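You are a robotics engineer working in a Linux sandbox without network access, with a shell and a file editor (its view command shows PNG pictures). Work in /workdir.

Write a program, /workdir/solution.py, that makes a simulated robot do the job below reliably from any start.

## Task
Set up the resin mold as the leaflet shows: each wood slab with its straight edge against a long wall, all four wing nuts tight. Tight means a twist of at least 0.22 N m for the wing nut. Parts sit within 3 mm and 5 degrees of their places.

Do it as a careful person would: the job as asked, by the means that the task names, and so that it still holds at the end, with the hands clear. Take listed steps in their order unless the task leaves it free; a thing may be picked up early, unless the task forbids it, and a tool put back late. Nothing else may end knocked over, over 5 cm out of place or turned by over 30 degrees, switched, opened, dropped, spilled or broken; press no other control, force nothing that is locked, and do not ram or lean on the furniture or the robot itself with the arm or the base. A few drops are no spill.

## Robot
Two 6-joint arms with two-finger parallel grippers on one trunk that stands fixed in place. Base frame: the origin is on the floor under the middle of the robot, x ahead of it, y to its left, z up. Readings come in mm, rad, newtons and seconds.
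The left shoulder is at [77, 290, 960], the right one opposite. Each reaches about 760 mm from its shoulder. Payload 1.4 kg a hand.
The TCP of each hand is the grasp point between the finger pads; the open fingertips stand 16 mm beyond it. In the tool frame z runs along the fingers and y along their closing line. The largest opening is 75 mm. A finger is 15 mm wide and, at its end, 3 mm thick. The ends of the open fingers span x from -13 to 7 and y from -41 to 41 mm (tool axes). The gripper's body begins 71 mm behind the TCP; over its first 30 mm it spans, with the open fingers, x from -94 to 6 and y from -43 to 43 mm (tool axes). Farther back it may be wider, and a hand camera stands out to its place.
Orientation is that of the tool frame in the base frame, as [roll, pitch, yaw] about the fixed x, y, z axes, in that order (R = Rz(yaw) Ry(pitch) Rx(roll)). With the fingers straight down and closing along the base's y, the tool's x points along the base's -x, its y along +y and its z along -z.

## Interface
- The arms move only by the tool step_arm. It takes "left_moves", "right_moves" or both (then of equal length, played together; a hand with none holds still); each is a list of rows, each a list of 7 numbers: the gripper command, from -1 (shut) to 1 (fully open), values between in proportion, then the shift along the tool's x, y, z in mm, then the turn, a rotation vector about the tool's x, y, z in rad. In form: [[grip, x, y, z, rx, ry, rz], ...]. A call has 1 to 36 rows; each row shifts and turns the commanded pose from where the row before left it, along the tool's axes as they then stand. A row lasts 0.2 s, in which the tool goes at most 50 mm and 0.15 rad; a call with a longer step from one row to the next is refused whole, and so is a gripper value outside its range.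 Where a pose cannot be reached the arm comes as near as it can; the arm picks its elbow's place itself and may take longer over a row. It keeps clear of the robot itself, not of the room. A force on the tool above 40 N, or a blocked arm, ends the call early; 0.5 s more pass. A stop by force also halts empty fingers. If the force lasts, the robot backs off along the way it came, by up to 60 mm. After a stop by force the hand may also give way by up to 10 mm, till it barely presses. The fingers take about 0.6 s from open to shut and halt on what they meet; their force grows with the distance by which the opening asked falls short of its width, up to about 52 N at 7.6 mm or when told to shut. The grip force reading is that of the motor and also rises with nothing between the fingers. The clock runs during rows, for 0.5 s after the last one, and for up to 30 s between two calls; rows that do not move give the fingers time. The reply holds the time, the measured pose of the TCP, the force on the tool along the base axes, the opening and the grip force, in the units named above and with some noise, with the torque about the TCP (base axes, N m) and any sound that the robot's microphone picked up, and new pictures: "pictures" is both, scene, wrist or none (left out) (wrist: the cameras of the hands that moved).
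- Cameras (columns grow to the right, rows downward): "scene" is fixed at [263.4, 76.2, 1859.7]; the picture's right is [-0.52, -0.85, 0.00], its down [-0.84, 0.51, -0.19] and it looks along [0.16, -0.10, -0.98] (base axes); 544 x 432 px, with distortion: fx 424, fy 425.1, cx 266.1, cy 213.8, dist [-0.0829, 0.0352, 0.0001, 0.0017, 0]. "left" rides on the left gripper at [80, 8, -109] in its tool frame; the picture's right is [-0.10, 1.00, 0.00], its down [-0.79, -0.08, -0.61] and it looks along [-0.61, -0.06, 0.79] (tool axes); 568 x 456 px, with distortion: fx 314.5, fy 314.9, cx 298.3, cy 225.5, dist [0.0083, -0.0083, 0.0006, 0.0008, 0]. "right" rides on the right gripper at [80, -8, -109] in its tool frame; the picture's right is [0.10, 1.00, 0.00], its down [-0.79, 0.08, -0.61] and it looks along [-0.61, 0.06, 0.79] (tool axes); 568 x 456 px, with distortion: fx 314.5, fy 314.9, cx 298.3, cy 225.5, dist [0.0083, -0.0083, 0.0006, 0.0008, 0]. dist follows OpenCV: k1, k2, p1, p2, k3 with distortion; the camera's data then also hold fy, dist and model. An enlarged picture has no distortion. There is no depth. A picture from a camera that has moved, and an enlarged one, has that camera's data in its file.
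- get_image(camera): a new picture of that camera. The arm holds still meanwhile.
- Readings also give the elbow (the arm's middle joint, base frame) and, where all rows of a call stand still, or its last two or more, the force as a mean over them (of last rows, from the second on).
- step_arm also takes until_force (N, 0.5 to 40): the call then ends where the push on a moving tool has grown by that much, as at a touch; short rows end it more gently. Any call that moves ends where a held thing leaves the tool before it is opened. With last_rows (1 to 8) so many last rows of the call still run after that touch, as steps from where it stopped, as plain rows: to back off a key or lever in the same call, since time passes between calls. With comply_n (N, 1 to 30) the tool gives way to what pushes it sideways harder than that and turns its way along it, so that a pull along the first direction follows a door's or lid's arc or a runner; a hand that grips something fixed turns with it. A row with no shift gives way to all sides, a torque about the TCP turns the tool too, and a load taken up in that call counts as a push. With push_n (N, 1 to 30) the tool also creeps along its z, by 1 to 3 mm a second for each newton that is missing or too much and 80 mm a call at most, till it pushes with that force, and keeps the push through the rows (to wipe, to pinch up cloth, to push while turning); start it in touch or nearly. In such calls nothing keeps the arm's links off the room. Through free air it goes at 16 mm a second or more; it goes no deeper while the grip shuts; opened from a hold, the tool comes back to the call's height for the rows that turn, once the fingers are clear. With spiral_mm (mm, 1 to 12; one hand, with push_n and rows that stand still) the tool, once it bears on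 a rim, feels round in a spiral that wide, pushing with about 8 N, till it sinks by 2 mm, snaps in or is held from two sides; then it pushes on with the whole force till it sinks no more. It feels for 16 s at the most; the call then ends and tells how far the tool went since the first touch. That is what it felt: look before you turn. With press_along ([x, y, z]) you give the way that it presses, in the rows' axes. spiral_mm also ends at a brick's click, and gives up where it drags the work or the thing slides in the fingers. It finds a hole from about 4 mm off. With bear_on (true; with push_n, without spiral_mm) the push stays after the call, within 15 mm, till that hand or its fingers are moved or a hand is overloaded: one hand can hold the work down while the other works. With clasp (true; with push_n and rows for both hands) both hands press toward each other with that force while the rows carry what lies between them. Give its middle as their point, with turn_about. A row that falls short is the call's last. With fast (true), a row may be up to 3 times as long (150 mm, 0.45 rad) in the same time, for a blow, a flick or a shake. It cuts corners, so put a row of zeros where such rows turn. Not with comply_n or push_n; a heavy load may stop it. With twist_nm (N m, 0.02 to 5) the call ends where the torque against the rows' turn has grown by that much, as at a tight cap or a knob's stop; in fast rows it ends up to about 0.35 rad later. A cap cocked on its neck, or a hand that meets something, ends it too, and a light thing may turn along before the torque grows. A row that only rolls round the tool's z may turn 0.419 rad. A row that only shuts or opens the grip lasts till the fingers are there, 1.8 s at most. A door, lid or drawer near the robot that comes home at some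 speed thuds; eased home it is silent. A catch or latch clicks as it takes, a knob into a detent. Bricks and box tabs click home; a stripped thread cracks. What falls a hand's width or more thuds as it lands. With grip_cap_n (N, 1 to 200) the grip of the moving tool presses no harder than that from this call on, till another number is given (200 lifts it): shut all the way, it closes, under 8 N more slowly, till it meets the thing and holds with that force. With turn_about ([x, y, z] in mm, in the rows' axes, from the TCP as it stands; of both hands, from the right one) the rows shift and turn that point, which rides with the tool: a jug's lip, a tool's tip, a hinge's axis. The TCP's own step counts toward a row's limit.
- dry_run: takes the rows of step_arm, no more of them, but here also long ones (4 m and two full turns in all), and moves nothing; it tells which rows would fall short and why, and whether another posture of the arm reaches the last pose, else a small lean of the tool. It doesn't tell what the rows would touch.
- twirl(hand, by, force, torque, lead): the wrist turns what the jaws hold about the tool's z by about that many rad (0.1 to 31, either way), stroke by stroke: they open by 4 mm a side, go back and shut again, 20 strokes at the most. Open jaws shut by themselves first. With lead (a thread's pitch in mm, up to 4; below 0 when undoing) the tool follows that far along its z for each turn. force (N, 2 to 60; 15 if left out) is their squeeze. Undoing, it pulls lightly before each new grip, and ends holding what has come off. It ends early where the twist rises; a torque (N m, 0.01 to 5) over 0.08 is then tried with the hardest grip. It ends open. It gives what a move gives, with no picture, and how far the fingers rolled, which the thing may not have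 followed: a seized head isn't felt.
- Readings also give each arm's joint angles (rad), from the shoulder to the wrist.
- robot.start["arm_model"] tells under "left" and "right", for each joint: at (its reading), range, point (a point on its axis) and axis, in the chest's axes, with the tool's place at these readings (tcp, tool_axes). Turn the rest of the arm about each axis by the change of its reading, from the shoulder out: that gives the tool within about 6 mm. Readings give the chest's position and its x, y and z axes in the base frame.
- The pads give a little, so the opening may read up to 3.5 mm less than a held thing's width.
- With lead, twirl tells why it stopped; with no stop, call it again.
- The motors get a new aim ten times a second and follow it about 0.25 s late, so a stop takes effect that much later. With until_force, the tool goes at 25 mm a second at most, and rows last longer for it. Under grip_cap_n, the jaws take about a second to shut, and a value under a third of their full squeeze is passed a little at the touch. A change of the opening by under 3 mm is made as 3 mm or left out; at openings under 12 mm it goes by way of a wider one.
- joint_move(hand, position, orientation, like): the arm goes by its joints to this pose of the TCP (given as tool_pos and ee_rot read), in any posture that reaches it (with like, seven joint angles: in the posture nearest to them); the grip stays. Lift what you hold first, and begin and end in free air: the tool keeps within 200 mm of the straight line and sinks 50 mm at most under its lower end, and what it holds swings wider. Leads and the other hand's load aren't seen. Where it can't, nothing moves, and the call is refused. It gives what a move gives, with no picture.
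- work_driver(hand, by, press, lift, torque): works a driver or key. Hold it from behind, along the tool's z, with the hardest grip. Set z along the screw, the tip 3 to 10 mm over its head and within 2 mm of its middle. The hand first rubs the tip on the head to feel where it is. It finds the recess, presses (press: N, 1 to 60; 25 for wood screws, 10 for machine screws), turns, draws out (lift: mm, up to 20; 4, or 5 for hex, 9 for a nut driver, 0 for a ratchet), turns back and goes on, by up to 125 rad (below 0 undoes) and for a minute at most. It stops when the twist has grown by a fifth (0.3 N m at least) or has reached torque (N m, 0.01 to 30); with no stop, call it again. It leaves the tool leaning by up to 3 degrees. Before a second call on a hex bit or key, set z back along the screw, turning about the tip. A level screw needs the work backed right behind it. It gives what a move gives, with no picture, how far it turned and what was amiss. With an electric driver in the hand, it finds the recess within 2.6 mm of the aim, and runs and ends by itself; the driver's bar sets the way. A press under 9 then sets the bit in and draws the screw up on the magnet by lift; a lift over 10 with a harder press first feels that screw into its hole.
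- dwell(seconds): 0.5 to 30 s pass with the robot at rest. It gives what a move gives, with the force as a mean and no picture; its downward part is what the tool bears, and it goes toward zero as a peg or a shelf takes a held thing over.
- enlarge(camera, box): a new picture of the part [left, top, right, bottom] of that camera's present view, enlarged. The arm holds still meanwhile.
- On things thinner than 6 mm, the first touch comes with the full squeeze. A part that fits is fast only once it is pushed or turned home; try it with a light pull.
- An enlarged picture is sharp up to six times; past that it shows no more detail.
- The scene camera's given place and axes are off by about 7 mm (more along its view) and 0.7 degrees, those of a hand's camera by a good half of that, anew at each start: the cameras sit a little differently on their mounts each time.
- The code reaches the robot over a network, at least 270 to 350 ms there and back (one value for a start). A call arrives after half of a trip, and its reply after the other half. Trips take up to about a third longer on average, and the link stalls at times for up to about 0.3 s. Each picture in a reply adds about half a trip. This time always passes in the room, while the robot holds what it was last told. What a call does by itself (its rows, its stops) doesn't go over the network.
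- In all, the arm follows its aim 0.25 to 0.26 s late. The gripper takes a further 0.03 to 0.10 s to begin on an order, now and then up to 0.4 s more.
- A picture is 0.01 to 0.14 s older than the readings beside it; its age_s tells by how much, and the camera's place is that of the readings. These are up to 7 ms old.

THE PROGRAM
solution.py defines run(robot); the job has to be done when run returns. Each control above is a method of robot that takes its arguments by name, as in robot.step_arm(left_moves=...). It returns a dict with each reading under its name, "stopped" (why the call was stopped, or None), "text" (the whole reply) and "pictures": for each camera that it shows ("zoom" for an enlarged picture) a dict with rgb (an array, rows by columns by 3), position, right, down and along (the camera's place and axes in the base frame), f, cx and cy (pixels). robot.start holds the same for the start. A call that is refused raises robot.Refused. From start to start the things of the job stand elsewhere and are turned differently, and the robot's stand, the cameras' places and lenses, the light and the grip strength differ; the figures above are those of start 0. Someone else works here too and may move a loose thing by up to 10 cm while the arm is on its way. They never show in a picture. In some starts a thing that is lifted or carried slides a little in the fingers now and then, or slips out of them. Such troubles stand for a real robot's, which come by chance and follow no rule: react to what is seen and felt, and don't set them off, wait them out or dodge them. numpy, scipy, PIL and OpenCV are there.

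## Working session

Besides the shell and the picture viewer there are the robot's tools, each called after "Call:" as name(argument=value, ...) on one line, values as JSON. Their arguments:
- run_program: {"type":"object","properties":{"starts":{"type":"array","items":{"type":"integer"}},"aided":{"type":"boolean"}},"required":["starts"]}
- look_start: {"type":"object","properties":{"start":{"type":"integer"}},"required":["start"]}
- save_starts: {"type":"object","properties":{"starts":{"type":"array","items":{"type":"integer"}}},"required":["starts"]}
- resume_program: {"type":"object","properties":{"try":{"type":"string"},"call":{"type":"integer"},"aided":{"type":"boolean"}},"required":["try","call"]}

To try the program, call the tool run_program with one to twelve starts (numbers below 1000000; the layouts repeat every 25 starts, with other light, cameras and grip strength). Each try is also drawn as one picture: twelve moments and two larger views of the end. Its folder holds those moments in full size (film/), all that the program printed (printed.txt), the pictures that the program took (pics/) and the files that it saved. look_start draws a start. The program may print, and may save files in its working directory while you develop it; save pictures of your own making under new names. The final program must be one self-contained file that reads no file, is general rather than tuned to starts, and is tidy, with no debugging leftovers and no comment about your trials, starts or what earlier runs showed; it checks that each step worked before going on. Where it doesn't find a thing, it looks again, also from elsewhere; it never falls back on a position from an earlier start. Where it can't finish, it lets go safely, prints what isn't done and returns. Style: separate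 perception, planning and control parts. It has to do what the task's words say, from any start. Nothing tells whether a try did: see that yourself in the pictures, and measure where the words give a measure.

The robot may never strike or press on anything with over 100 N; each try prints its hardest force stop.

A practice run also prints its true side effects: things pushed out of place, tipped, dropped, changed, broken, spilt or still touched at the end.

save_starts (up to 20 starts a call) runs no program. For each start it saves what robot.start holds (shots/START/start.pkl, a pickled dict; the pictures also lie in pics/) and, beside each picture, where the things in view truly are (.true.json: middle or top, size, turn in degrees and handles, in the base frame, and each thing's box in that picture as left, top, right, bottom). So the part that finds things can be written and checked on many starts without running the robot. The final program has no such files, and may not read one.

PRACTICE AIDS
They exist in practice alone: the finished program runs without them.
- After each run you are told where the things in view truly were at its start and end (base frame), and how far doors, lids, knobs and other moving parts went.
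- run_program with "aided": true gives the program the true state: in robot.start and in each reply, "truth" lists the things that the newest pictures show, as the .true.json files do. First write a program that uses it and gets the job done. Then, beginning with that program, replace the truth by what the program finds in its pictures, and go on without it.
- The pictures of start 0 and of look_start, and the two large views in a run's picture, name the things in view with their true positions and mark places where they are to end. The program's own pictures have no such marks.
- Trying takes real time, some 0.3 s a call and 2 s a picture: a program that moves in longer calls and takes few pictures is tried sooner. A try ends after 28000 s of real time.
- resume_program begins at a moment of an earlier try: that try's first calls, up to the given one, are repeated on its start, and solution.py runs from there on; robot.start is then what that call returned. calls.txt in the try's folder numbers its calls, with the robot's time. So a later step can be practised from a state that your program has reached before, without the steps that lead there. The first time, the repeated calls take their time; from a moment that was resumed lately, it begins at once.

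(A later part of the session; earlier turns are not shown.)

View /workdir/view/a.png

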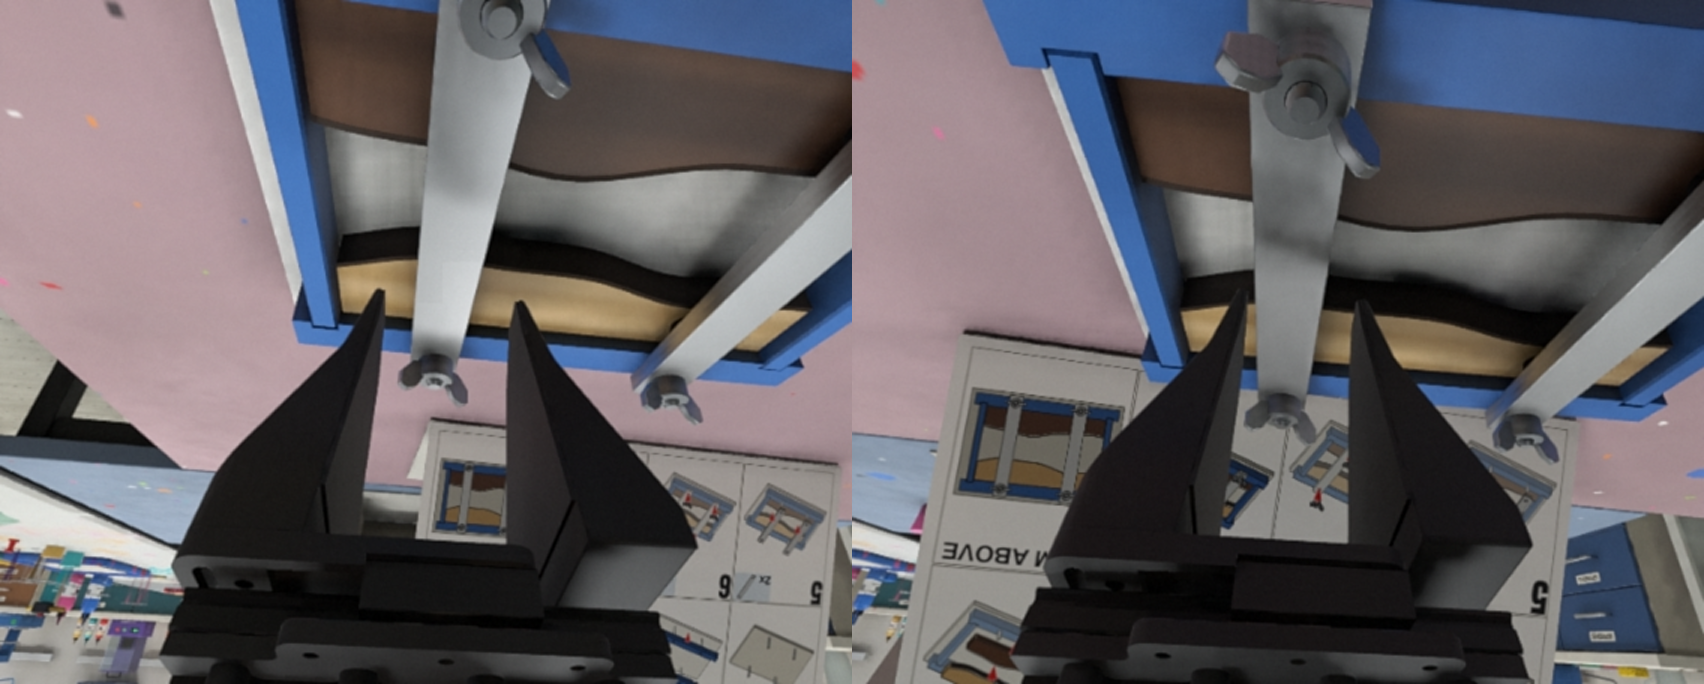

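Call:
run_program(starts=[318,319,320,321,322,323,324,325,326,327,328,329])

```text
start 318: the program ran to its end; ended at 1539 s after 536 calls; force stops 0; side effects: none; picture: runs/080_start318/film.png
truly, at the start (base frame, mm): long mold wall middle [515.0, 264.0, 753.0], turned 16.0 degrees; short mold wall middle [403.0, 126.0, 753.0], turned 7.0 degrees; walnut slab middle [559.0, -138.0, 749.0], turned -4.0 degrees; clamp bar middle [503.0, 527.0, 749.0], turned 71.0 degrees; long mold wall middle [534.0, 345.0, 753.0], turned 1.0 degrees; short mold wall middle [399.0, -57.0, 753.0], turned -1.0 degrees; maple slab middle [553.0, -231.0, 749.0], turned 5.0 degrees; clamp bar middle [605.0, 411.0, 749.0], turned -97.0 degrees; wing nut middle [407.0, -313.0, 750.0], turned -80.0 degrees; wing nut middle [492.0, -424.0, 750.0], turned 150.0 degrees; wing nut middle [557.0, -400.0, 750.0], turned -148.0 degrees; wing nut middle [566.0, -334.0, 750.0], turned -63.0 degrees; mold base middle [570.0, 50.0, 772.0], turned -90.0 degrees
truly, at the end (base frame, mm): long mold wall middle [476.0, 63.0, 768.0], turned -93.0 degrees; short mold wall middle [565.0, 173.0, 768.0], turned 87.0 degrees; walnut slab middle [511.0, 59.0, 764.0], turned -93.0 degrees; clamp bar middle [561.0, 119.0, 782.0], turned 87.0 degrees; long mold wall middle [639.0, 53.0, 768.0], turned 87.0 degrees; short mold wall middle [549.0, -58.0, 768.0], turned -93.0 degrees; maple slab middle [604.0, 53.0, 764.0], turned 87.0 degrees; clamp bar middle [553.0, -2.0, 782.0], turned -93.0 degrees; wing nut middle [480.0, 123.0, 801.0], turned 61.0 degrees; wing nut middle [473.0, 3.0, 801.0], turned -145.0 degrees; wing nut middle [642.0, 113.0, 801.0], turned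 59.0 degrees; wing nut middle [635.0, -6.0, 801.0], turned 41.0 degrees

start 319: the program ran to its end; ended at 1420 s after 514 calls; force stops 0; side effects: none; picture: runs/080_start319/film.png
truly, at the start (base frame, mm): long mold wall middle [524.0, 210.0, 753.0], turned -2.0 degrees; short mold wall middle [362.0, 83.0, 753.0], turned 3.0 degrees; walnut slab middle [471.0, -211.0, 749.0], turned 0.0 degrees; clamp bar middle [515.0, 324.0, 749.0], turned -93.0 degrees; long mold wall middle [555.0, 266.0, 753.0], turned 3.0 degrees; short mold wall middle [392.0, -96.0, 753.0], turned 5.0 degrees; maple slab middle [596.0, -311.0, 749.0], turned -2.0 degrees; clamp bar middle [691.0, 445.0, 749.0], turned -36.0 degrees; wing nut middle [502.0, -479.0, 750.0], turned -162.0 degrees; wing nut middle [563.0, -396.0, 750.0], turned 35.0 degrees; wing nut middle [712.0, -373.0, 750.0], turned 12.0 degrees; wing nut middle [642.0, -403.0, 750.0], turned -150.0 degrees; mold base middle [570.0, 0.0, 772.0], turned -90.0 degrees
truly, at the end (base frame, mm): long mold wall middle [641.0, 8.0, 768.0], turned 92.0 degrees; short mold wall middle [555.0, 121.0, 768.0], turned 92.0 degrees; walnut slab middle [513.0, 1.0, 764.0], turned -88.0 degrees; clamp bar middle [557.0, 65.0, 782.0], turned -88.0 degrees; long mold wall middle [478.0, 2.0, 768.0], turned -88.0 degrees; short mold wall middle [564.0, -112.0, 768.0], turned -88.0 degrees; maple slab middle [606.0, 8.0, 764.0], turned 92.0 degrees; clamp bar middle [561.0, -56.0, 782.0], turned -88.0 degrees; wing nut middle [476.0, 61.0, 801.0], turned -99.0 degrees; wing nut middle [481.0, -58.0, 801.0], turned 37.0 degrees; wing nut middle [643.0, -52.0, 801.0], turned 55.0 degrees; wing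 nut middle [638.0, 68.0, 801.0], turned -109.0 degrees

start 320: the program ran to its end; ended at 1450 s after 494 calls; force stops 0; side effects: none; picture: runs/080_start320/film.png
truly, at the start (base frame, mm): long mold wall middle [495.0, 245.0, 753.0], turned -5.0 degrees; short mold wall middle [394.0, 125.0, 753.0], turned -15.0 degrees; walnut slab middle [534.0, -153.0, 749.0], turned -2.0 degrees; clamp bar middle [617.0, 468.0, 749.0], turned -90.0 degrees; long mold wall middle [575.0, 340.0, 753.0], turned -10.0 degrees; short mold wall middle [390.0, -40.0, 753.0], turned 7.0 degrees; maple slab middle [583.0, -229.0, 749.0], turned 1.0 degrees; clamp bar middle [561.0, 420.0, 749.0], turned -90.0 degrees; wing nut middle [504.0, -319.0, 750.0], turned -5.0 degrees; wing nut middle [511.0, -440.0, 750.0], turned -33.0 degrees; wing nut middle [676.0, -317.0, 750.0], turned 137.0 degrees; wing nut middle [526.0, -380.0, 750.0], turned 117.0 degrees; mold base middle [570.0, 50.0, 772.0], turned -90.0 degrees
truly, at the end (base frame, mm): long mold wall middle [478.0, 58.0, 768.0], turned -94.0 degrees; short mold wall middle [566.0, 168.0, 768.0], turned -94.0 degrees; walnut slab middle [513.0, 54.0, 764.0], turned -94.0 degrees; clamp bar middle [555.0, -7.0, 782.0], turned -94.0 degrees; long mold wall middle [641.0, 47.0, 768.0], turned 86.0 degrees; short mold wall middle [551.0, -63.0, 768.0], turned -94.0 degrees; maple slab middle [606.0, 49.0, 764.0], turned 86.0 degrees; clamp bar middle [563.0, 114.0, 782.0], turned -94.0 degrees; wing nut middle [482.0, 119.0, 801.0], turned 66.0 degrees; wing nut middle [644.0, 108.0, 801.0], turned 58.0 degrees; wing nut middle [636.0, -12.0, 801.0], turned -135.0 degrees; wing nut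 middle [474.0, -1.0, 801.0], turned 38.0 degrees

start 321: the program ran to its end; ended at 1235 s after 429 calls; force stops 0; side effects: none; picture: runs/080_start321/film.png
truly, at the start (base frame, mm): long mold wall middle [441.0, 405.0, 753.0], turned -2.0 degrees; short mold wall middle [274.0, 337.0, 753.0], turned -1.0 degrees; walnut slab middle [383.0, -36.0, 749.0], turned 9.0 degrees; clamp bar middle [368.0, 497.0, 749.0], turned -87.0 degrees; long mold wall middle [455.0, 447.0, 753.0], turned 0.0 degrees; short mold wall middle [311.0, 99.0, 753.0], turned -158.0 degrees; maple slab middle [392.0, -127.0, 749.0], turned -5.0 degrees; clamp bar middle [453.0, 633.0, 749.0], turned 59.0 degrees; wing nut middle [314.0, -275.0, 750.0], turned 5.0 degrees; wing nut middle [373.0, -260.0, 750.0], turned -111.0 degrees; wing nut middle [527.0, -239.0, 750.0], turned 47.0 degrees; wing nut middle [561.0, -84.0, 750.0], turned -103.0 degrees; mold base middle [470.0, 200.0, 772.0], turned -90.0 degrees; mold leaflet middle [714.0, 222.0, 873.0], turned -90.0 degrees
truly, at the end (base frame, mm): long mold wall middle [546.0, 206.0, 768.0], turned 94.0 degrees; short mold wall middle [455.0, 317.0, 768.0], turned -86.0 degrees; walnut slab middle [418.0, 196.0, 764.0], turned -86.0 degrees; clamp bar middle [460.0, 260.0, 782.0], turned -86.0 degrees; long mold wall middle [383.0, 195.0, 768.0], turned -86.0 degrees; short mold wall middle [471.0, 85.0, 768.0], turned 94.0 degrees; maple slab middle [511.0, 203.0, 764.0], turned 94.0 degrees; clamp bar middle [468.0, 140.0, 782.0], turned -86.0 degrees; wing nut middle [388.0, 135.0, 801.0], turned 34.0 degrees; wing nut middle [379.0, 254.0, 801.0], turned -133.0 degrees; wing nut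 middle [541.0, 265.0, 801.0], turned 53.0 degrees; wing nut middle [549.0, 146.0, 801.0], turned -141.0 degrees

start 322: the program ran to its end; ended at 1353 s after 480 calls; force stops 0; side effects: none; picture: runs/080_start322/film.png
truly, at the start (base frame, mm): long mold wall middle [567.0, 195.0, 753.0], turned 0.0 degrees; short mold wall middle [388.0, 139.0, 753.0], turned 1.0 degrees; walnut slab middle [521.0, -207.0, 749.0], turned -1.0 degrees; clamp bar middle [589.0, 340.0, 749.0], turned 77.0 degrees; long mold wall middle [562.0, 261.0, 753.0], turned 0.0 degrees; short mold wall middle [365.0, -91.0, 753.0], turned -5.0 degrees; maple slab middle [477.0, -293.0, 749.0], turned -9.0 degrees; clamp bar middle [452.0, 451.0, 749.0], turned 63.0 degrees; wing nut middle [428.0, -426.0, 750.0], turned -165.0 degrees; wing nut middle [483.0, -383.0, 750.0], turned -91.0 degrees; wing nut middle [597.0, -378.0, 750.0], turned 138.0 degrees; wing nut middle [638.0, -423.0, 750.0], turned -176.0 degrees
truly, at the end (base frame, mm): long mold wall middle [641.0, 5.0, 768.0], turned 93.0 degrees; short mold wall middle [553.0, 116.0, 768.0], turned -87.0 degrees; walnut slab middle [513.0, -4.0, 764.0], turned -87.0 degrees; clamp bar middle [562.0, -61.0, 782.0], turned 93.0 degrees; long mold wall middle [478.0, -4.0, 768.0], turned -87.0 degrees; short mold wall middle [565.0, -116.0, 768.0], turned -87.0 degrees; maple slab middle [606.0, 4.0, 764.0], turned 93.0 degrees; clamp bar middle [556.0, 61.0, 782.0], turned 93.0 degrees; wing nut middle [475.0, 56.0, 801.0], turned -97.0 degrees; wing nut middle [482.0, -64.0, 801.0], turned -120.0 degrees; wing nut middle [637.0, 64.0, 801.0], turned 75.0 degrees; wing nut middle [643.0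, -55.0, 801.0], turned -123.0 degrees

start 323: the program ran to its end; ended at 1465 s after 510 calls; force stops 0; side effects: none; picture: runs/080_start323/film.png
truly, at the start (base frame, mm): long mold wall middle [515.0, 197.0, 753.0], turned -179.0 degrees; short mold wall middle [413.0, 70.0, 753.0], turned 157.0 degrees; walnut slab middle [566.0, -206.0, 749.0], turned 6.0 degrees; clamp bar middle [465.0, 298.0, 749.0], turned 91.0 degrees; long mold wall middle [555.0, 255.0, 753.0], turned 1.0 degrees; short mold wall middle [381.0, -139.0, 753.0], turned -14.0 degrees; maple slab middle [646.0, -287.0, 749.0], turned -1.0 degrees; clamp bar middle [542.0, 448.0, 749.0], turned -176.0 degrees; wing nut middle [557.0, -414.0, 750.0], turned -62.0 degrees; wing nut middle [459.0, -458.0, 750.0], turned 119.0 degrees; wing nut middle [616.0, -439.0, 750.0], turned -92.0 degrees; wing nut middle [695.0, -421.0, 750.0], turned -161.0 degrees; mold base middle [570.0, 0.0, 772.0], turned -90.0 degrees
truly, at the end (base frame, mm): long mold wall middle [643.0, 3.0, 768.0], turned 93.0 degrees; short mold wall middle [566.0, -117.0, 768.0], turned 93.0 degrees; walnut slab middle [515.0, -5.0, 764.0], turned -87.0 degrees; clamp bar middle [558.0, 60.0, 782.0], turned 93.0 degrees; long mold wall middle [480.0, -5.0, 768.0], turned -87.0 degrees; short mold wall middle [555.0, 115.0, 768.0], turned -87.0 degrees; maple slab middle [608.0, 2.0, 764.0], turned 93.0 degrees; clamp bar middle [564.0, -62.0, 782.0], turned 93.0 degrees; wing nut middle [483.0, -65.0, 801.0], turned -131.0 degrees; wing nut middle [477.0, 55.0, 801.0], turned -102.0 degrees; wing nut middle [639.0, 63.0, 801.0], turned -113.0 degrees; wing nut middle [645.0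, -57.0, 801.0], turned -127.0 degrees

start 324: the program ran to its end; ended at 1870 s after 655 calls; force stops 0; side effects: none; picture: runs/080_start324/film.png
truly, at the start (base frame, mm): long mold wall middle [555.0, 195.0, 753.0], turned -1.0 degrees; short mold wall middle [436.0, 74.0, 753.0], turned -173.0 degrees; walnut slab middle [542.0, -201.0, 749.0], turned 2.0 degrees; clamp bar middle [378.0, 274.0, 749.0], turned 171.0 degrees; long mold wall middle [553.0, 273.0, 753.0], turned -12.0 degrees; short mold wall middle [391.0, -100.0, 753.0], turned -16.0 degrees; maple slab middle [605.0, -287.0, 749.0], turned 7.0 degrees; clamp bar middle [572.0, 417.0, 749.0], turned -151.0 degrees; wing nut middle [457.0, -288.0, 750.0], turned 144.0 degrees; wing nut middle [444.0, -398.0, 750.0], turned 110.0 degrees; wing nut middle [576.0, -435.0, 750.0], turned -47.0 degrees; wing nut middle [752.0, -279.0, 750.0], turned -164.0 degrees; mold base middle [570.0, 0.0, 772.0], turned -90.0 degrees
truly, at the end (base frame, mm): long mold wall middle [645.0, -1.0, 768.0], turned 86.0 degrees; short mold wall middle [570.0, 120.0, 768.0], turned 87.0 degrees; walnut slab middle [517.0, 6.0, 764.0], turned -93.0 degrees; clamp bar middle [566.0, 66.0, 782.0], turned 87.0 degrees; long mold wall middle [482.0, 9.0, 768.0], turned -93.0 degrees; short mold wall middle [555.0, -111.0, 768.0], turned -93.0 degrees; maple slab middle [610.0, 1.0, 764.0], turned 86.0 degrees; clamp bar middle [559.0, -55.0, 782.0], turned -94.0 degrees; wing nut middle [486.0, 70.0, 801.0], turned -118.0 degrees; wing nut middle [479.0, -50.0, 801.0], turned 36.0 degrees; wing nut middle [648.0, 60.0, 801.0], turned 57.0 degrees; wing nut middle [640.0, -60.0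, 801.0], turned -138.0 degrees

start 325: the program ran to its end; ended at 1410 s after 493 calls; force stops 0; side effects: none; picture: runs/080_start325/film.png
truly, at the start (base frame, mm): long mold wall middle [564.0, 175.0, 753.0], turned 1.0 degrees; short mold wall middle [365.0, 108.0, 753.0], turned 4.0 degrees; walnut slab middle [578.0, -194.0, 749.0], turned -5.0 degrees; clamp bar middle [507.0, 347.0, 749.0], turned 84.0 degrees; long mold wall middle [618.0, 266.0, 753.0], turned 1.0 degrees; short mold wall middle [414.0, -144.0, 753.0], turned -11.0 degrees; maple slab middle [502.0, -312.0, 749.0], turned -2.0 degrees; clamp bar middle [569.0, 426.0, 749.0], turned -103.0 degrees; wing nut middle [392.0, -433.0, 750.0], turned -129.0 degrees; wing nut middle [446.0, -442.0, 750.0], turned 84.0 degrees; wing nut middle [490.0, -385.0, 750.0], turned 96.0 degrees; wing nut middle [709.0, -273.0, 750.0], turned 104.0 degrees; mold base middle [570.0, 0.0, 772.0], turned -90.0 degrees
truly, at the end (base frame, mm): long mold wall middle [488.0, -1.0, 768.0], turned -92.0 degrees; short mold wall middle [572.0, 112.0, 768.0], turned 88.0 degrees; walnut slab middle [523.0, -4.0, 764.0], turned -92.0 degrees; clamp bar middle [571.0, 57.0, 782.0], turned 88.0 degrees; long mold wall middle [651.0, -7.0, 768.0], turned 88.0 degrees; short mold wall middle [565.0, -120.0, 768.0], turned -92.0 degrees; maple slab middle [616.0, -5.0, 764.0], turned 88.0 degrees; clamp bar middle [569.0, -64.0, 782.0], turned -92.0 degrees; wing nut middle [487.0, -61.0, 801.0], turned -145.0 degrees; wing nut middle [652.0, 54.0, 801.0], turned 58.0 degrees; wing nut middle [491.0, 59.0, 801.0], turned 58.0 degrees; wing nut middle [649.0, -66.0, 801.0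], turned 42.0 degrees

start 326: the program ran to its end; ended at 1599 s after 615 calls; force stops 0; side effects: none; picture: runs/080_start326/film.png
truly, at the start (base frame, mm): long mold wall middle [526.0, 352.0, 753.0], turned 3.0 degrees; short mold wall middle [378.0, 231.0, 753.0], turned 177.0 degrees; walnut slab middle [473.0, -51.0, 749.0], turned 5.0 degrees; clamp bar middle [483.0, 580.0, 749.0], turned -95.0 degrees; long mold wall middle [622.0, 438.0, 753.0], turned -1.0 degrees; short mold wall middle [428.0, 98.0, 753.0], turned 0.0 degrees; maple slab middle [528.0, -130.0, 749.0], turned -3.0 degrees; clamp bar middle [546.0, 494.0, 749.0], turned -91.0 degrees; wing nut middle [568.0, -280.0, 750.0], turned -45.0 degrees; wing nut middle [431.0, -244.0, 750.0], turned -151.0 degrees; wing nut middle [517.0, -204.0, 750.0], turned 81.0 degrees; wing nut middle [759.0, -195.0, 750.0], turned 46.0 degrees; mold base middle [570.0, 150.0, 772.0], turned -90.0 degrees
truly, at the end (base frame, mm): long mold wall middle [469.0, 166.0, 768.0], turned -96.0 degrees; short mold wall middle [563.0, 273.0, 768.0], turned 84.0 degrees; walnut slab middle [504.0, 162.0, 764.0], turned -96.0 degrees; clamp bar middle [556.0, 219.0, 782.0], turned -96.0 degrees; long mold wall middle [632.0, 150.0, 768.0], turned 84.0 degrees; short mold wall middle [537.0, 42.0, 768.0], turned 84.0 degrees; maple slab middle [597.0, 153.0, 764.0], turned 84.0 degrees; clamp bar middle [544.0, 98.0, 782.0], turned -96.0 degrees; wing nut middle [637.0, 210.0, 801.0], turned 66.0 degrees; wing nut middle [476.0, 227.0, 801.0], turned -121.0 degrees; wing nut middle [464.0, 107.0, 801.0], turned 34.0 degrees; wing nut middle [625.0, 90.0, 801.0], turned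 -153.0 degrees

start 327: the program ran to its end; ended at 1471 s after 493 calls; force stops 0; side effects: none; picture: runs/080_start327/film.png
truly, at the start (base frame, mm): long mold wall middle [520.0, 285.0, 753.0], turned -4.0 degrees; short mold wall middle [395.0, 167.0, 753.0], turned -141.0 degrees; walnut slab middle [559.0, -103.0, 749.0], turned 2.0 degrees; clamp bar middle [591.0, 407.0, 749.0], turned 99.0 degrees; long mold wall middle [540.0, 344.0, 753.0], turned -4.0 degrees; short mold wall middle [412.0, 1.0, 753.0], turned 3.0 degrees; maple slab middle [489.0, -178.0, 749.0], turned 3.0 degrees; clamp bar middle [671.0, 533.0, 749.0], turned 51.0 degrees; wing nut middle [443.0, -273.0, 750.0], turned 85.0 degrees; wing nut middle [549.0, -246.0, 750.0], turned 160.0 degrees; wing nut middle [511.0, -355.0, 750.0], turned -36.0 degrees; wing nut middle [570.0, -330.0, 750.0], turned 92.0 degrees; mold base middle [570.0, 100.0, 772.0], turned -90.0 degrees
truly, at the end (base frame, mm): long mold wall middle [471.0, 113.0, 768.0], turned -94.0 degrees; short mold wall middle [558.0, 224.0, 768.0], turned -93.0 degrees; walnut slab middle [514.0, 111.0, 764.0], turned -96.0 degrees; clamp bar middle [556.0, 169.0, 782.0], turned 86.0 degrees; long mold wall middle [632.0, 105.0, 768.0], turned 87.0 degrees; short mold wall middle [544.0, -7.0, 768.0], turned -93.0 degrees; maple slab middle [597.0, 106.0, 764.0], turned 86.0 degrees; clamp bar middle [549.0, 50.0, 782.0], turned 87.0 degrees; wing nut middle [474.0, 174.0, 801.0], turned -118.0 degrees; wing nut middle [467.0, 54.0, 801.0], turned -141.0 degrees; wing nut middle [636.0, 164.0, 801.0], turned 59.0 degrees; wing nut middle [629.0, 44.0, 801.0], turned -129.0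 degrees

start 328: the program ran to its end; ended at 1478 s after 491 calls; force stops 0; side effects: none; picture: runs/080_start328/film.png
truly, at the start (base frame, mm): long mold wall middle [510.0, 288.0, 753.0], turned -3.0 degrees; short mold wall middle [390.0, 180.0, 753.0], turned 156.0 degrees; walnut slab middle [572.0, -106.0, 749.0], turned 1.0 degrees; clamp bar middle [495.0, 410.0, 749.0], turned -78.0 degrees; long mold wall middle [592.0, 339.0, 753.0], turned -178.0 degrees; short mold wall middle [393.0, -34.0, 753.0], turned 24.0 degrees; maple slab middle [478.0, -180.0, 749.0], turned 3.0 degrees; clamp bar middle [623.0, 556.0, 749.0], turned -70.0 degrees; wing nut middle [378.0, -272.0, 750.0], turned -79.0 degrees; wing nut middle [485.0, -331.0, 750.0], turned 52.0 degrees; wing nut middle [615.0, -331.0, 750.0], turned 86.0 degrees; wing nut middle [699.0, -241.0, 750.0], turned -97.0 degrees
truly, at the end (base frame, mm): long mold wall middle [476.0, 114.0, 768.0], turned -96.0 degrees; short mold wall middle [570.0, 221.0, 768.0], turned 84.0 degrees; walnut slab middle [511.0, 108.0, 764.0], turned -96.0 degrees; clamp bar middle [563.0, 166.0, 782.0], turned -96.0 degrees; long mold wall middle [639.0, 97.0, 768.0], turned 84.0 degrees; short mold wall middle [545.0, -10.0, 768.0], turned 84.0 degrees; maple slab middle [604.0, 100.0, 764.0], turned 84.0 degrees; clamp bar middle [552.0, 46.0, 782.0], turned -96.0 degrees; wing nut middle [483.0, 174.0, 801.0], turned 61.0 degrees; wing nut middle [471.0, 55.0, 801.0], turned -144.0 degrees; wing nut middle [644.0, 157.0, 801.0], turned -122.0 degrees; wing nut middle [632.0, 38.0, 801.0], turned 41.0 degrees

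start 329: the program ran to its end; ended at 1430 s after 502 calls; force stops 0; side effects: none; picture: runs/080_start329/film.png
truly, at the start (base frame, mm): long mold wall middle [518.0, 209.0, 753.0], turned 0.0 degrees; short mold wall middle [398.0, 74.0, 753.0], turned 4.0 degrees; walnut slab middle [546.0, -195.0, 749.0], turned 0.0 degrees; clamp bar middle [484.0, 349.0, 749.0], turned 79.0 degrees; long mold wall middle [529.0, 269.0, 753.0], turned 1.0 degrees; short mold wall middle [387.0, -128.0, 753.0], turned 0.0 degrees; maple slab middle [635.0, -285.0, 749.0], turned -4.0 degrees; clamp bar middle [521.0, 470.0, 749.0], turned -78.0 degrees; wing nut middle [446.0, -365.0, 750.0], turned 39.0 degrees; wing nut middle [535.0, -408.0, 750.0], turned -127.0 degrees; wing nut middle [564.0, -478.0, 750.0], turned 42.0 degrees; wing nut middle [721.0, -404.0, 750.0], turned 26.0 degrees; mold base middle [570.0, 0.0, 772.0], turned -90.0 degrees
truly, at the end (base frame, mm): long mold wall middle [643.0, 6.0, 768.0], turned 87.0 degrees; short mold wall middle [567.0, 126.0, 768.0], turned 88.0 degrees; walnut slab middle [515.0, 10.0, 764.0], turned -93.0 degrees; clamp bar middle [565.0, 70.0, 782.0], turned 87.0 degrees; long mold wall middle [480.0, 13.0, 768.0], turned -93.0 degrees; short mold wall middle [555.0, -106.0, 768.0], turned -93.0 degrees; maple slab middle [608.0, 9.0, 764.0], turned 87.0 degrees; clamp bar middle [558.0, -50.0, 782.0], turned -93.0 degrees; wing nut middle [483.0, 74.0, 801.0], turned 64.0 degrees; wing nut middle [478.0, -46.0, 801.0], turned -139.0 degrees; wing nut middle [645.0, 67.0, 801.0], turned -118.0 degrees; wing nut middle [639.0, -53.0, 801.0], turned 43.0 degrees
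```

```bash
cd /workdir; md5sum solution.py dev/final_080.py; ls runs | tail -15; ls runs/080_start327; ls runs/080_start327/pics | wc -l; cat runs/080_start327/calls.txt | wc -l; wc -l src/*.py
```

```text
e73291755db2a6b0891ec6db753a5abf  solution.py
e73291755db2a6b0891ec6db753a5abf  dev/final_080.py
079_start315
079_start316
079_start317
080_start318
080_start319
080_start320
080_start321
080_start322
080_start323
080_start324
080_start325
080_start326
080_start327
080_start328
080_start329
calls.txt
film
film.png
pics
printed.txt
solution.py
354
493
   179 src/a_geometry.py
   398 src/b_models.py
   141 src/c_belief.py
   413 src/d_vision.py
   357 src/e_world.py
   415 src/f_planning.py
   243 src/g_control.py
   505 src/h_handling.py
   217 src/i_job.py
  2868 total
```

```bash
cd /workdir; cat src/i_job.py
```

```text
# ======================================================================================
# The job
# ======================================================================================
SLAB_GAP = 14.0  # room for a finger between a slab and its wall
ENTRY = {LONG_WALL: STUD_TOP - PLATE_TOP, SHORT_WALL: WALL_HEIGHT, WALNUT: WALL_HEIGHT, MAPLE: WALL_HEIGHT,
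         BAR: STUD_TOP - PLATE_TOP - WALL_HEIGHT, NUT: STUD_TOP - BAR_TOP}
MOST_TRIES = 12


class Job(Handler):
    """The leaflet's steps in their order."""

    def __init__(self, robot):
        super().__init__(robot)
        self.home, self.done, self.trouble = None, 0, None

    def steps(self):
        yield "finding the parts", self.explore
        yield "the near long wall", functools.partial(self.mount, LONG_WALL, NEAR_WALL)
        yield "the far long wall", functools.partial(self.mount, LONG_WALL, FAR_WALL)
        for place in SHORT_WALL_PLACES:
            yield "a short wall", functools.partial(self.mount, SHORT_WALL, place)
        for shape, place in SLAB_PLACES.items():
            yield f"the {shape.name}", functools.partial(self.mount, shape, slid(place, 0, SLAB_GAP, 0))
            yield f"the {shape.name} against its wall", functools.partial(self.close_gap, shape)
        for place in BAR_PLACES:
            yield "a clamp bar", functools.partial(self.mount, BAR, place)
        for place in NUT_PLACES:
            yield "a wing nut", functools.partial(self.fasten, place)
        yield "putting the mold back", lambda: self.move_base(self.home, 26)

    def explore(self):
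        sight = self.survey()
        if self.base.parent is None:
            self.search(BASE)
        if self.base.parent is None:
            raise Mishap("the base was not found")
        self.calibrate()
        self.world.find_outline(sight)
        self.world.find_leaflet(sight)
        self.home = self.base.pose

    # ---- making room ----
    def berth(self):
        """Where the base is to be while parts are fitted."""
        berth = near_berth(self.world, self.base.pose[1, 3])
        return self.base.pose if berth is None else berth

    def move_base(self, goal, slack=14.0):
        """Slides the base to within slack mm of the goal, once nothing lies in its way."""
        for _ in range(8):
            if apart(goal, self.base.pose) < slack:
                return
            if self.world.lost():
                self.survey()
            zone = swept_zone(self.base.pose, goal)
            in_the_way = in_zone(self.world, zone)
            if in_the_way:
                self.carry_off(in_the_way, zone)
            else:
                self.tow(goal, 0.43 * slack)
        raise Mishap("the base did not get to its place")

    def carry_off(self, bodies, zone):
        plan = self.pick(bodies, [], [zone])
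        if plan is not None:
            self.set_down(plan.arm, plan.place)

    def make_way(self, body):
        """Does something about a part that no hand can take: moves what is too near it, or pulls it nearer."""
        world, zone = self.world, surround(body.shape, body.pose, 45)
        for other in in_zone(world, zone):
            if (other is not body and holds(self.arms, Relief(world, [other]), body.pose, grasps(body.shape))
                    and plan_transfer(world, self.arms, other, [], [zone])):
                return self.carry_off([other], zone)
        boxed_in = holds(self.arms, Relief(world, world.group(self.base)), body.pose, grasps(body.shape))
        berth = plan_retreat(world, self.arms, body) if boxed_in else None
        return self.rake(body) if berth is None else self.tow(berth)

    # ---- the steps ----
    def pick(self, bodies, goals, zones, arms=None):
        """Takes the part that is best carried toward a goal and returns the plan; else makes way and returns None."""
        plans = [plan_transfer(self.world, self.arms, body, goals, zones, arms) for body in bodies]
        plan = cheapest([(plan.cost, plan) for plan in plans if plan])
        if plan is not None:
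            log('plan', plan.body.shape.name, plan.arm.name, plan.final, plan.cost, plan.body.pose[:2, 3], plan.place[:2, 3])
            plan.grasp.cost += 2  # if it fails, others come first
            self.take(plan.arm, plan.body, plan.grasp)
            plan.grasp.cost -= 2
        elif any(holds(self.arms, Relief(self.world), body.pose, grasps(body.shape)) for body in bodies):
            raise Mishap(f"there is no room to put the {bodies[0].shape.name} down")
        else:
            self.make_way(min(bodies, key=lambda body: body.pose[0, 3]))
        return plan

    def locate(self, shape):
        """Looks for what is lost; all over for a part that fell, and for one of this shape if no other is at hand."""
        world = self.world
        if world.lost():
            self.survey()
        for kind in KIT:
            if any(body.fallen or (kind is shape and not world.loose(shape)) for body in world.lost(kind)):
                self.search(kind)
        if not world.loose(shape):
            raise Mishap(f"no loose {shape.name} was found")

    def stand_up(self, body, zone):
        """Does the next thing that gets a lying part back on its underside."""
        nut, giver = body.shape.kind is NUT, self.arms[int(body.pose[1, 3] < 0)]
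        goals = tipped_up(self.world, body, [zone]) if nut else meeting_poses(self.world, giver, body.shape)
        plan = self.pick([body], goals, [zone], None if nut else [giver])
        if plan is not None:
            finish = self.set_down if not plan.final else self.tip_up if nut else self.hand_over
            finish(plan.arm, plan.place)

    def fetch(self, shape, places, arms=None):
        """Gets a part into a hand that can bring it to one of the places on the base; returns the plan and which."""
        for _ in range(8):
            self.locate(shape)
            zone, goals = swept_zone(self.base.pose, self.berth()), [self.base.pose @ place for place in places]
            on_the_mold = in_zone(self.world, surround(BASE, self.base.pose, -4))
            upright = [body for body in self.world.loose(shape) if body.shape is shape]
            if on_the_mold:
                self.carry_off(on_the_mold, zone)
            elif not upright:
                self.stand_up(self.world.loose(shape)[0], zone)
            elif (plan := self.pick(upright, goals, [zone], arms)) is not None:
                if plan.final:
                    return plan, next(place for place, goal in zip(places, goals) if goal is plan.place)
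                self.set_down(plan.arm, plan.place)
        raise Mishap(f"no way was found to bring a {shape.name}")

    def mount(self, shape, place):
        if self.world.mounted(LONG_WALL) and norm(difference(self.berth(), self.base.pose) * [1, 0, 0, 0, 0, 100]) > 40:
            self.move_base(self.berth())
        plan, local = self.fetch(shape, [place @ flat(0, 0, 0, turn) for turn in np.arange(0, 6, shape.period)])
        self.insert(plan.arm, local, ENTRY[shape])
        self.leave_mounted(plan.arm, local, release_opening(plan.grasp))

    def close_gap(self, shape):
        slab, x = self.world.mounted(shape)[0], 0.0
        for _ in range(4):
            self.nudge(slab, x)
            off = self.offset(slab, SLAB_PLACES[shape])
            if off[1] + abs(off[5]) * shape.length / 2 < 1.6:
                return
            x = 40 * np.sign(off[5]) * (abs(off[5]) > 0.004)
        raise Mishap(f"the {shape.name} does not lie against its wall")

    def fasten(self, place):
        """Puts a nut on the stud unless one is there, and turns it till it is tight."""
        if screwing_strain(self.arms, self.base.pose) > 1.3:
            self.move_base(screwing_berth(self.world, self.arms))
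        stud = self.base.pose @ place
        arm = min(self.arms, key=lambda arm: plan_strokes(arm.hand, stud)[0])
        middle = plan_strokes(arm.hand, stud)[1]
        nut = next((nut for nut in self.world.mounted(NUT) if norm(self.offset(nut, place)[:2]) < 20), None)
        if nut is None:
            nut = self.start_nut(arm, place, middle + np.pi / 2)
        else:
            arm.order = ROUND_WINGS
            self.go_over(arm, self.round_hub(nut, middle), 30)
            self.watch_nut(arm, nut)
            if nut.support < 0.5:
                self.world.lose(nut)
                raise Mishap("the nut is no longer on its stud")
            self.lower(arm, self.round_hub(nut, self.along_wings(nut, middle)), NUT.top + 5)
        self.screw(arm, nut, middle)
        self.let_go(arm, ROUND_WINGS)
        self.rise(arm)
        self.watch_nut(arm, nut)
        if self.offset(nut, place)[2] > 2.5:
            raise Mishap("the nut is not down on its bar")

    def start_nut(self, arm, place, yaw):
        """Brings a nut onto the stud's tip, with the tool at this yaw, and keeps hold of it."""
        nut = self.fetch(NUT, [place @ flat(0, 0, 0, yaw + turn) for turn in (0, np.pi)], [arm])[0].body
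        local = place @ flat(0, 0, 0, yaw + yaw_of(pose(DOWN) @ nut.state))
        self.insert(arm, local, ENTRY[NUT])
        on_tip = raised(local, self.offset(nut, local)[2])
        self.world.attach(nut, self.base, on_tip, spread([0.2, 0.2, 0.7], [0.3, 0.3, 3]))
        arm.load = None
        return nut

    def persist(self, step):
        """Tries a step till it works; tells whether it did."""
        for attempt in range(MOST_TRIES):
            try:
                if attempt:
                    self.free_hands()
                step()
                return True
            except Exception as trouble:  # whatever it was, the next try begins from free hands
                self.trouble = trouble
                log('MISHAP', trouble if isinstance(trouble, Mishap) else traceback.format_exc())
        return False

    def withdraw(self):
        self.free_hands()
        for arm in self.arms:
            self.park(arm)

    def work(self):
        steps = list(self.steps())
        while self.done < len(steps):
            checkpoint(self, '%02d' % self.done); log('STEP', self.done, steps[self.done][0])
            if not self.persist(steps[self.done][1]):
                print(f"Not done, as {self.trouble}:", ", ".join(name for name, _ in steps[self.done:]))
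                break
            self.done += 1
        if not self.persist(self.withdraw):
            print(f"Not done, as {self.trouble}: drawing the hands back")


def run(robot):
    Job(robot).work()
```

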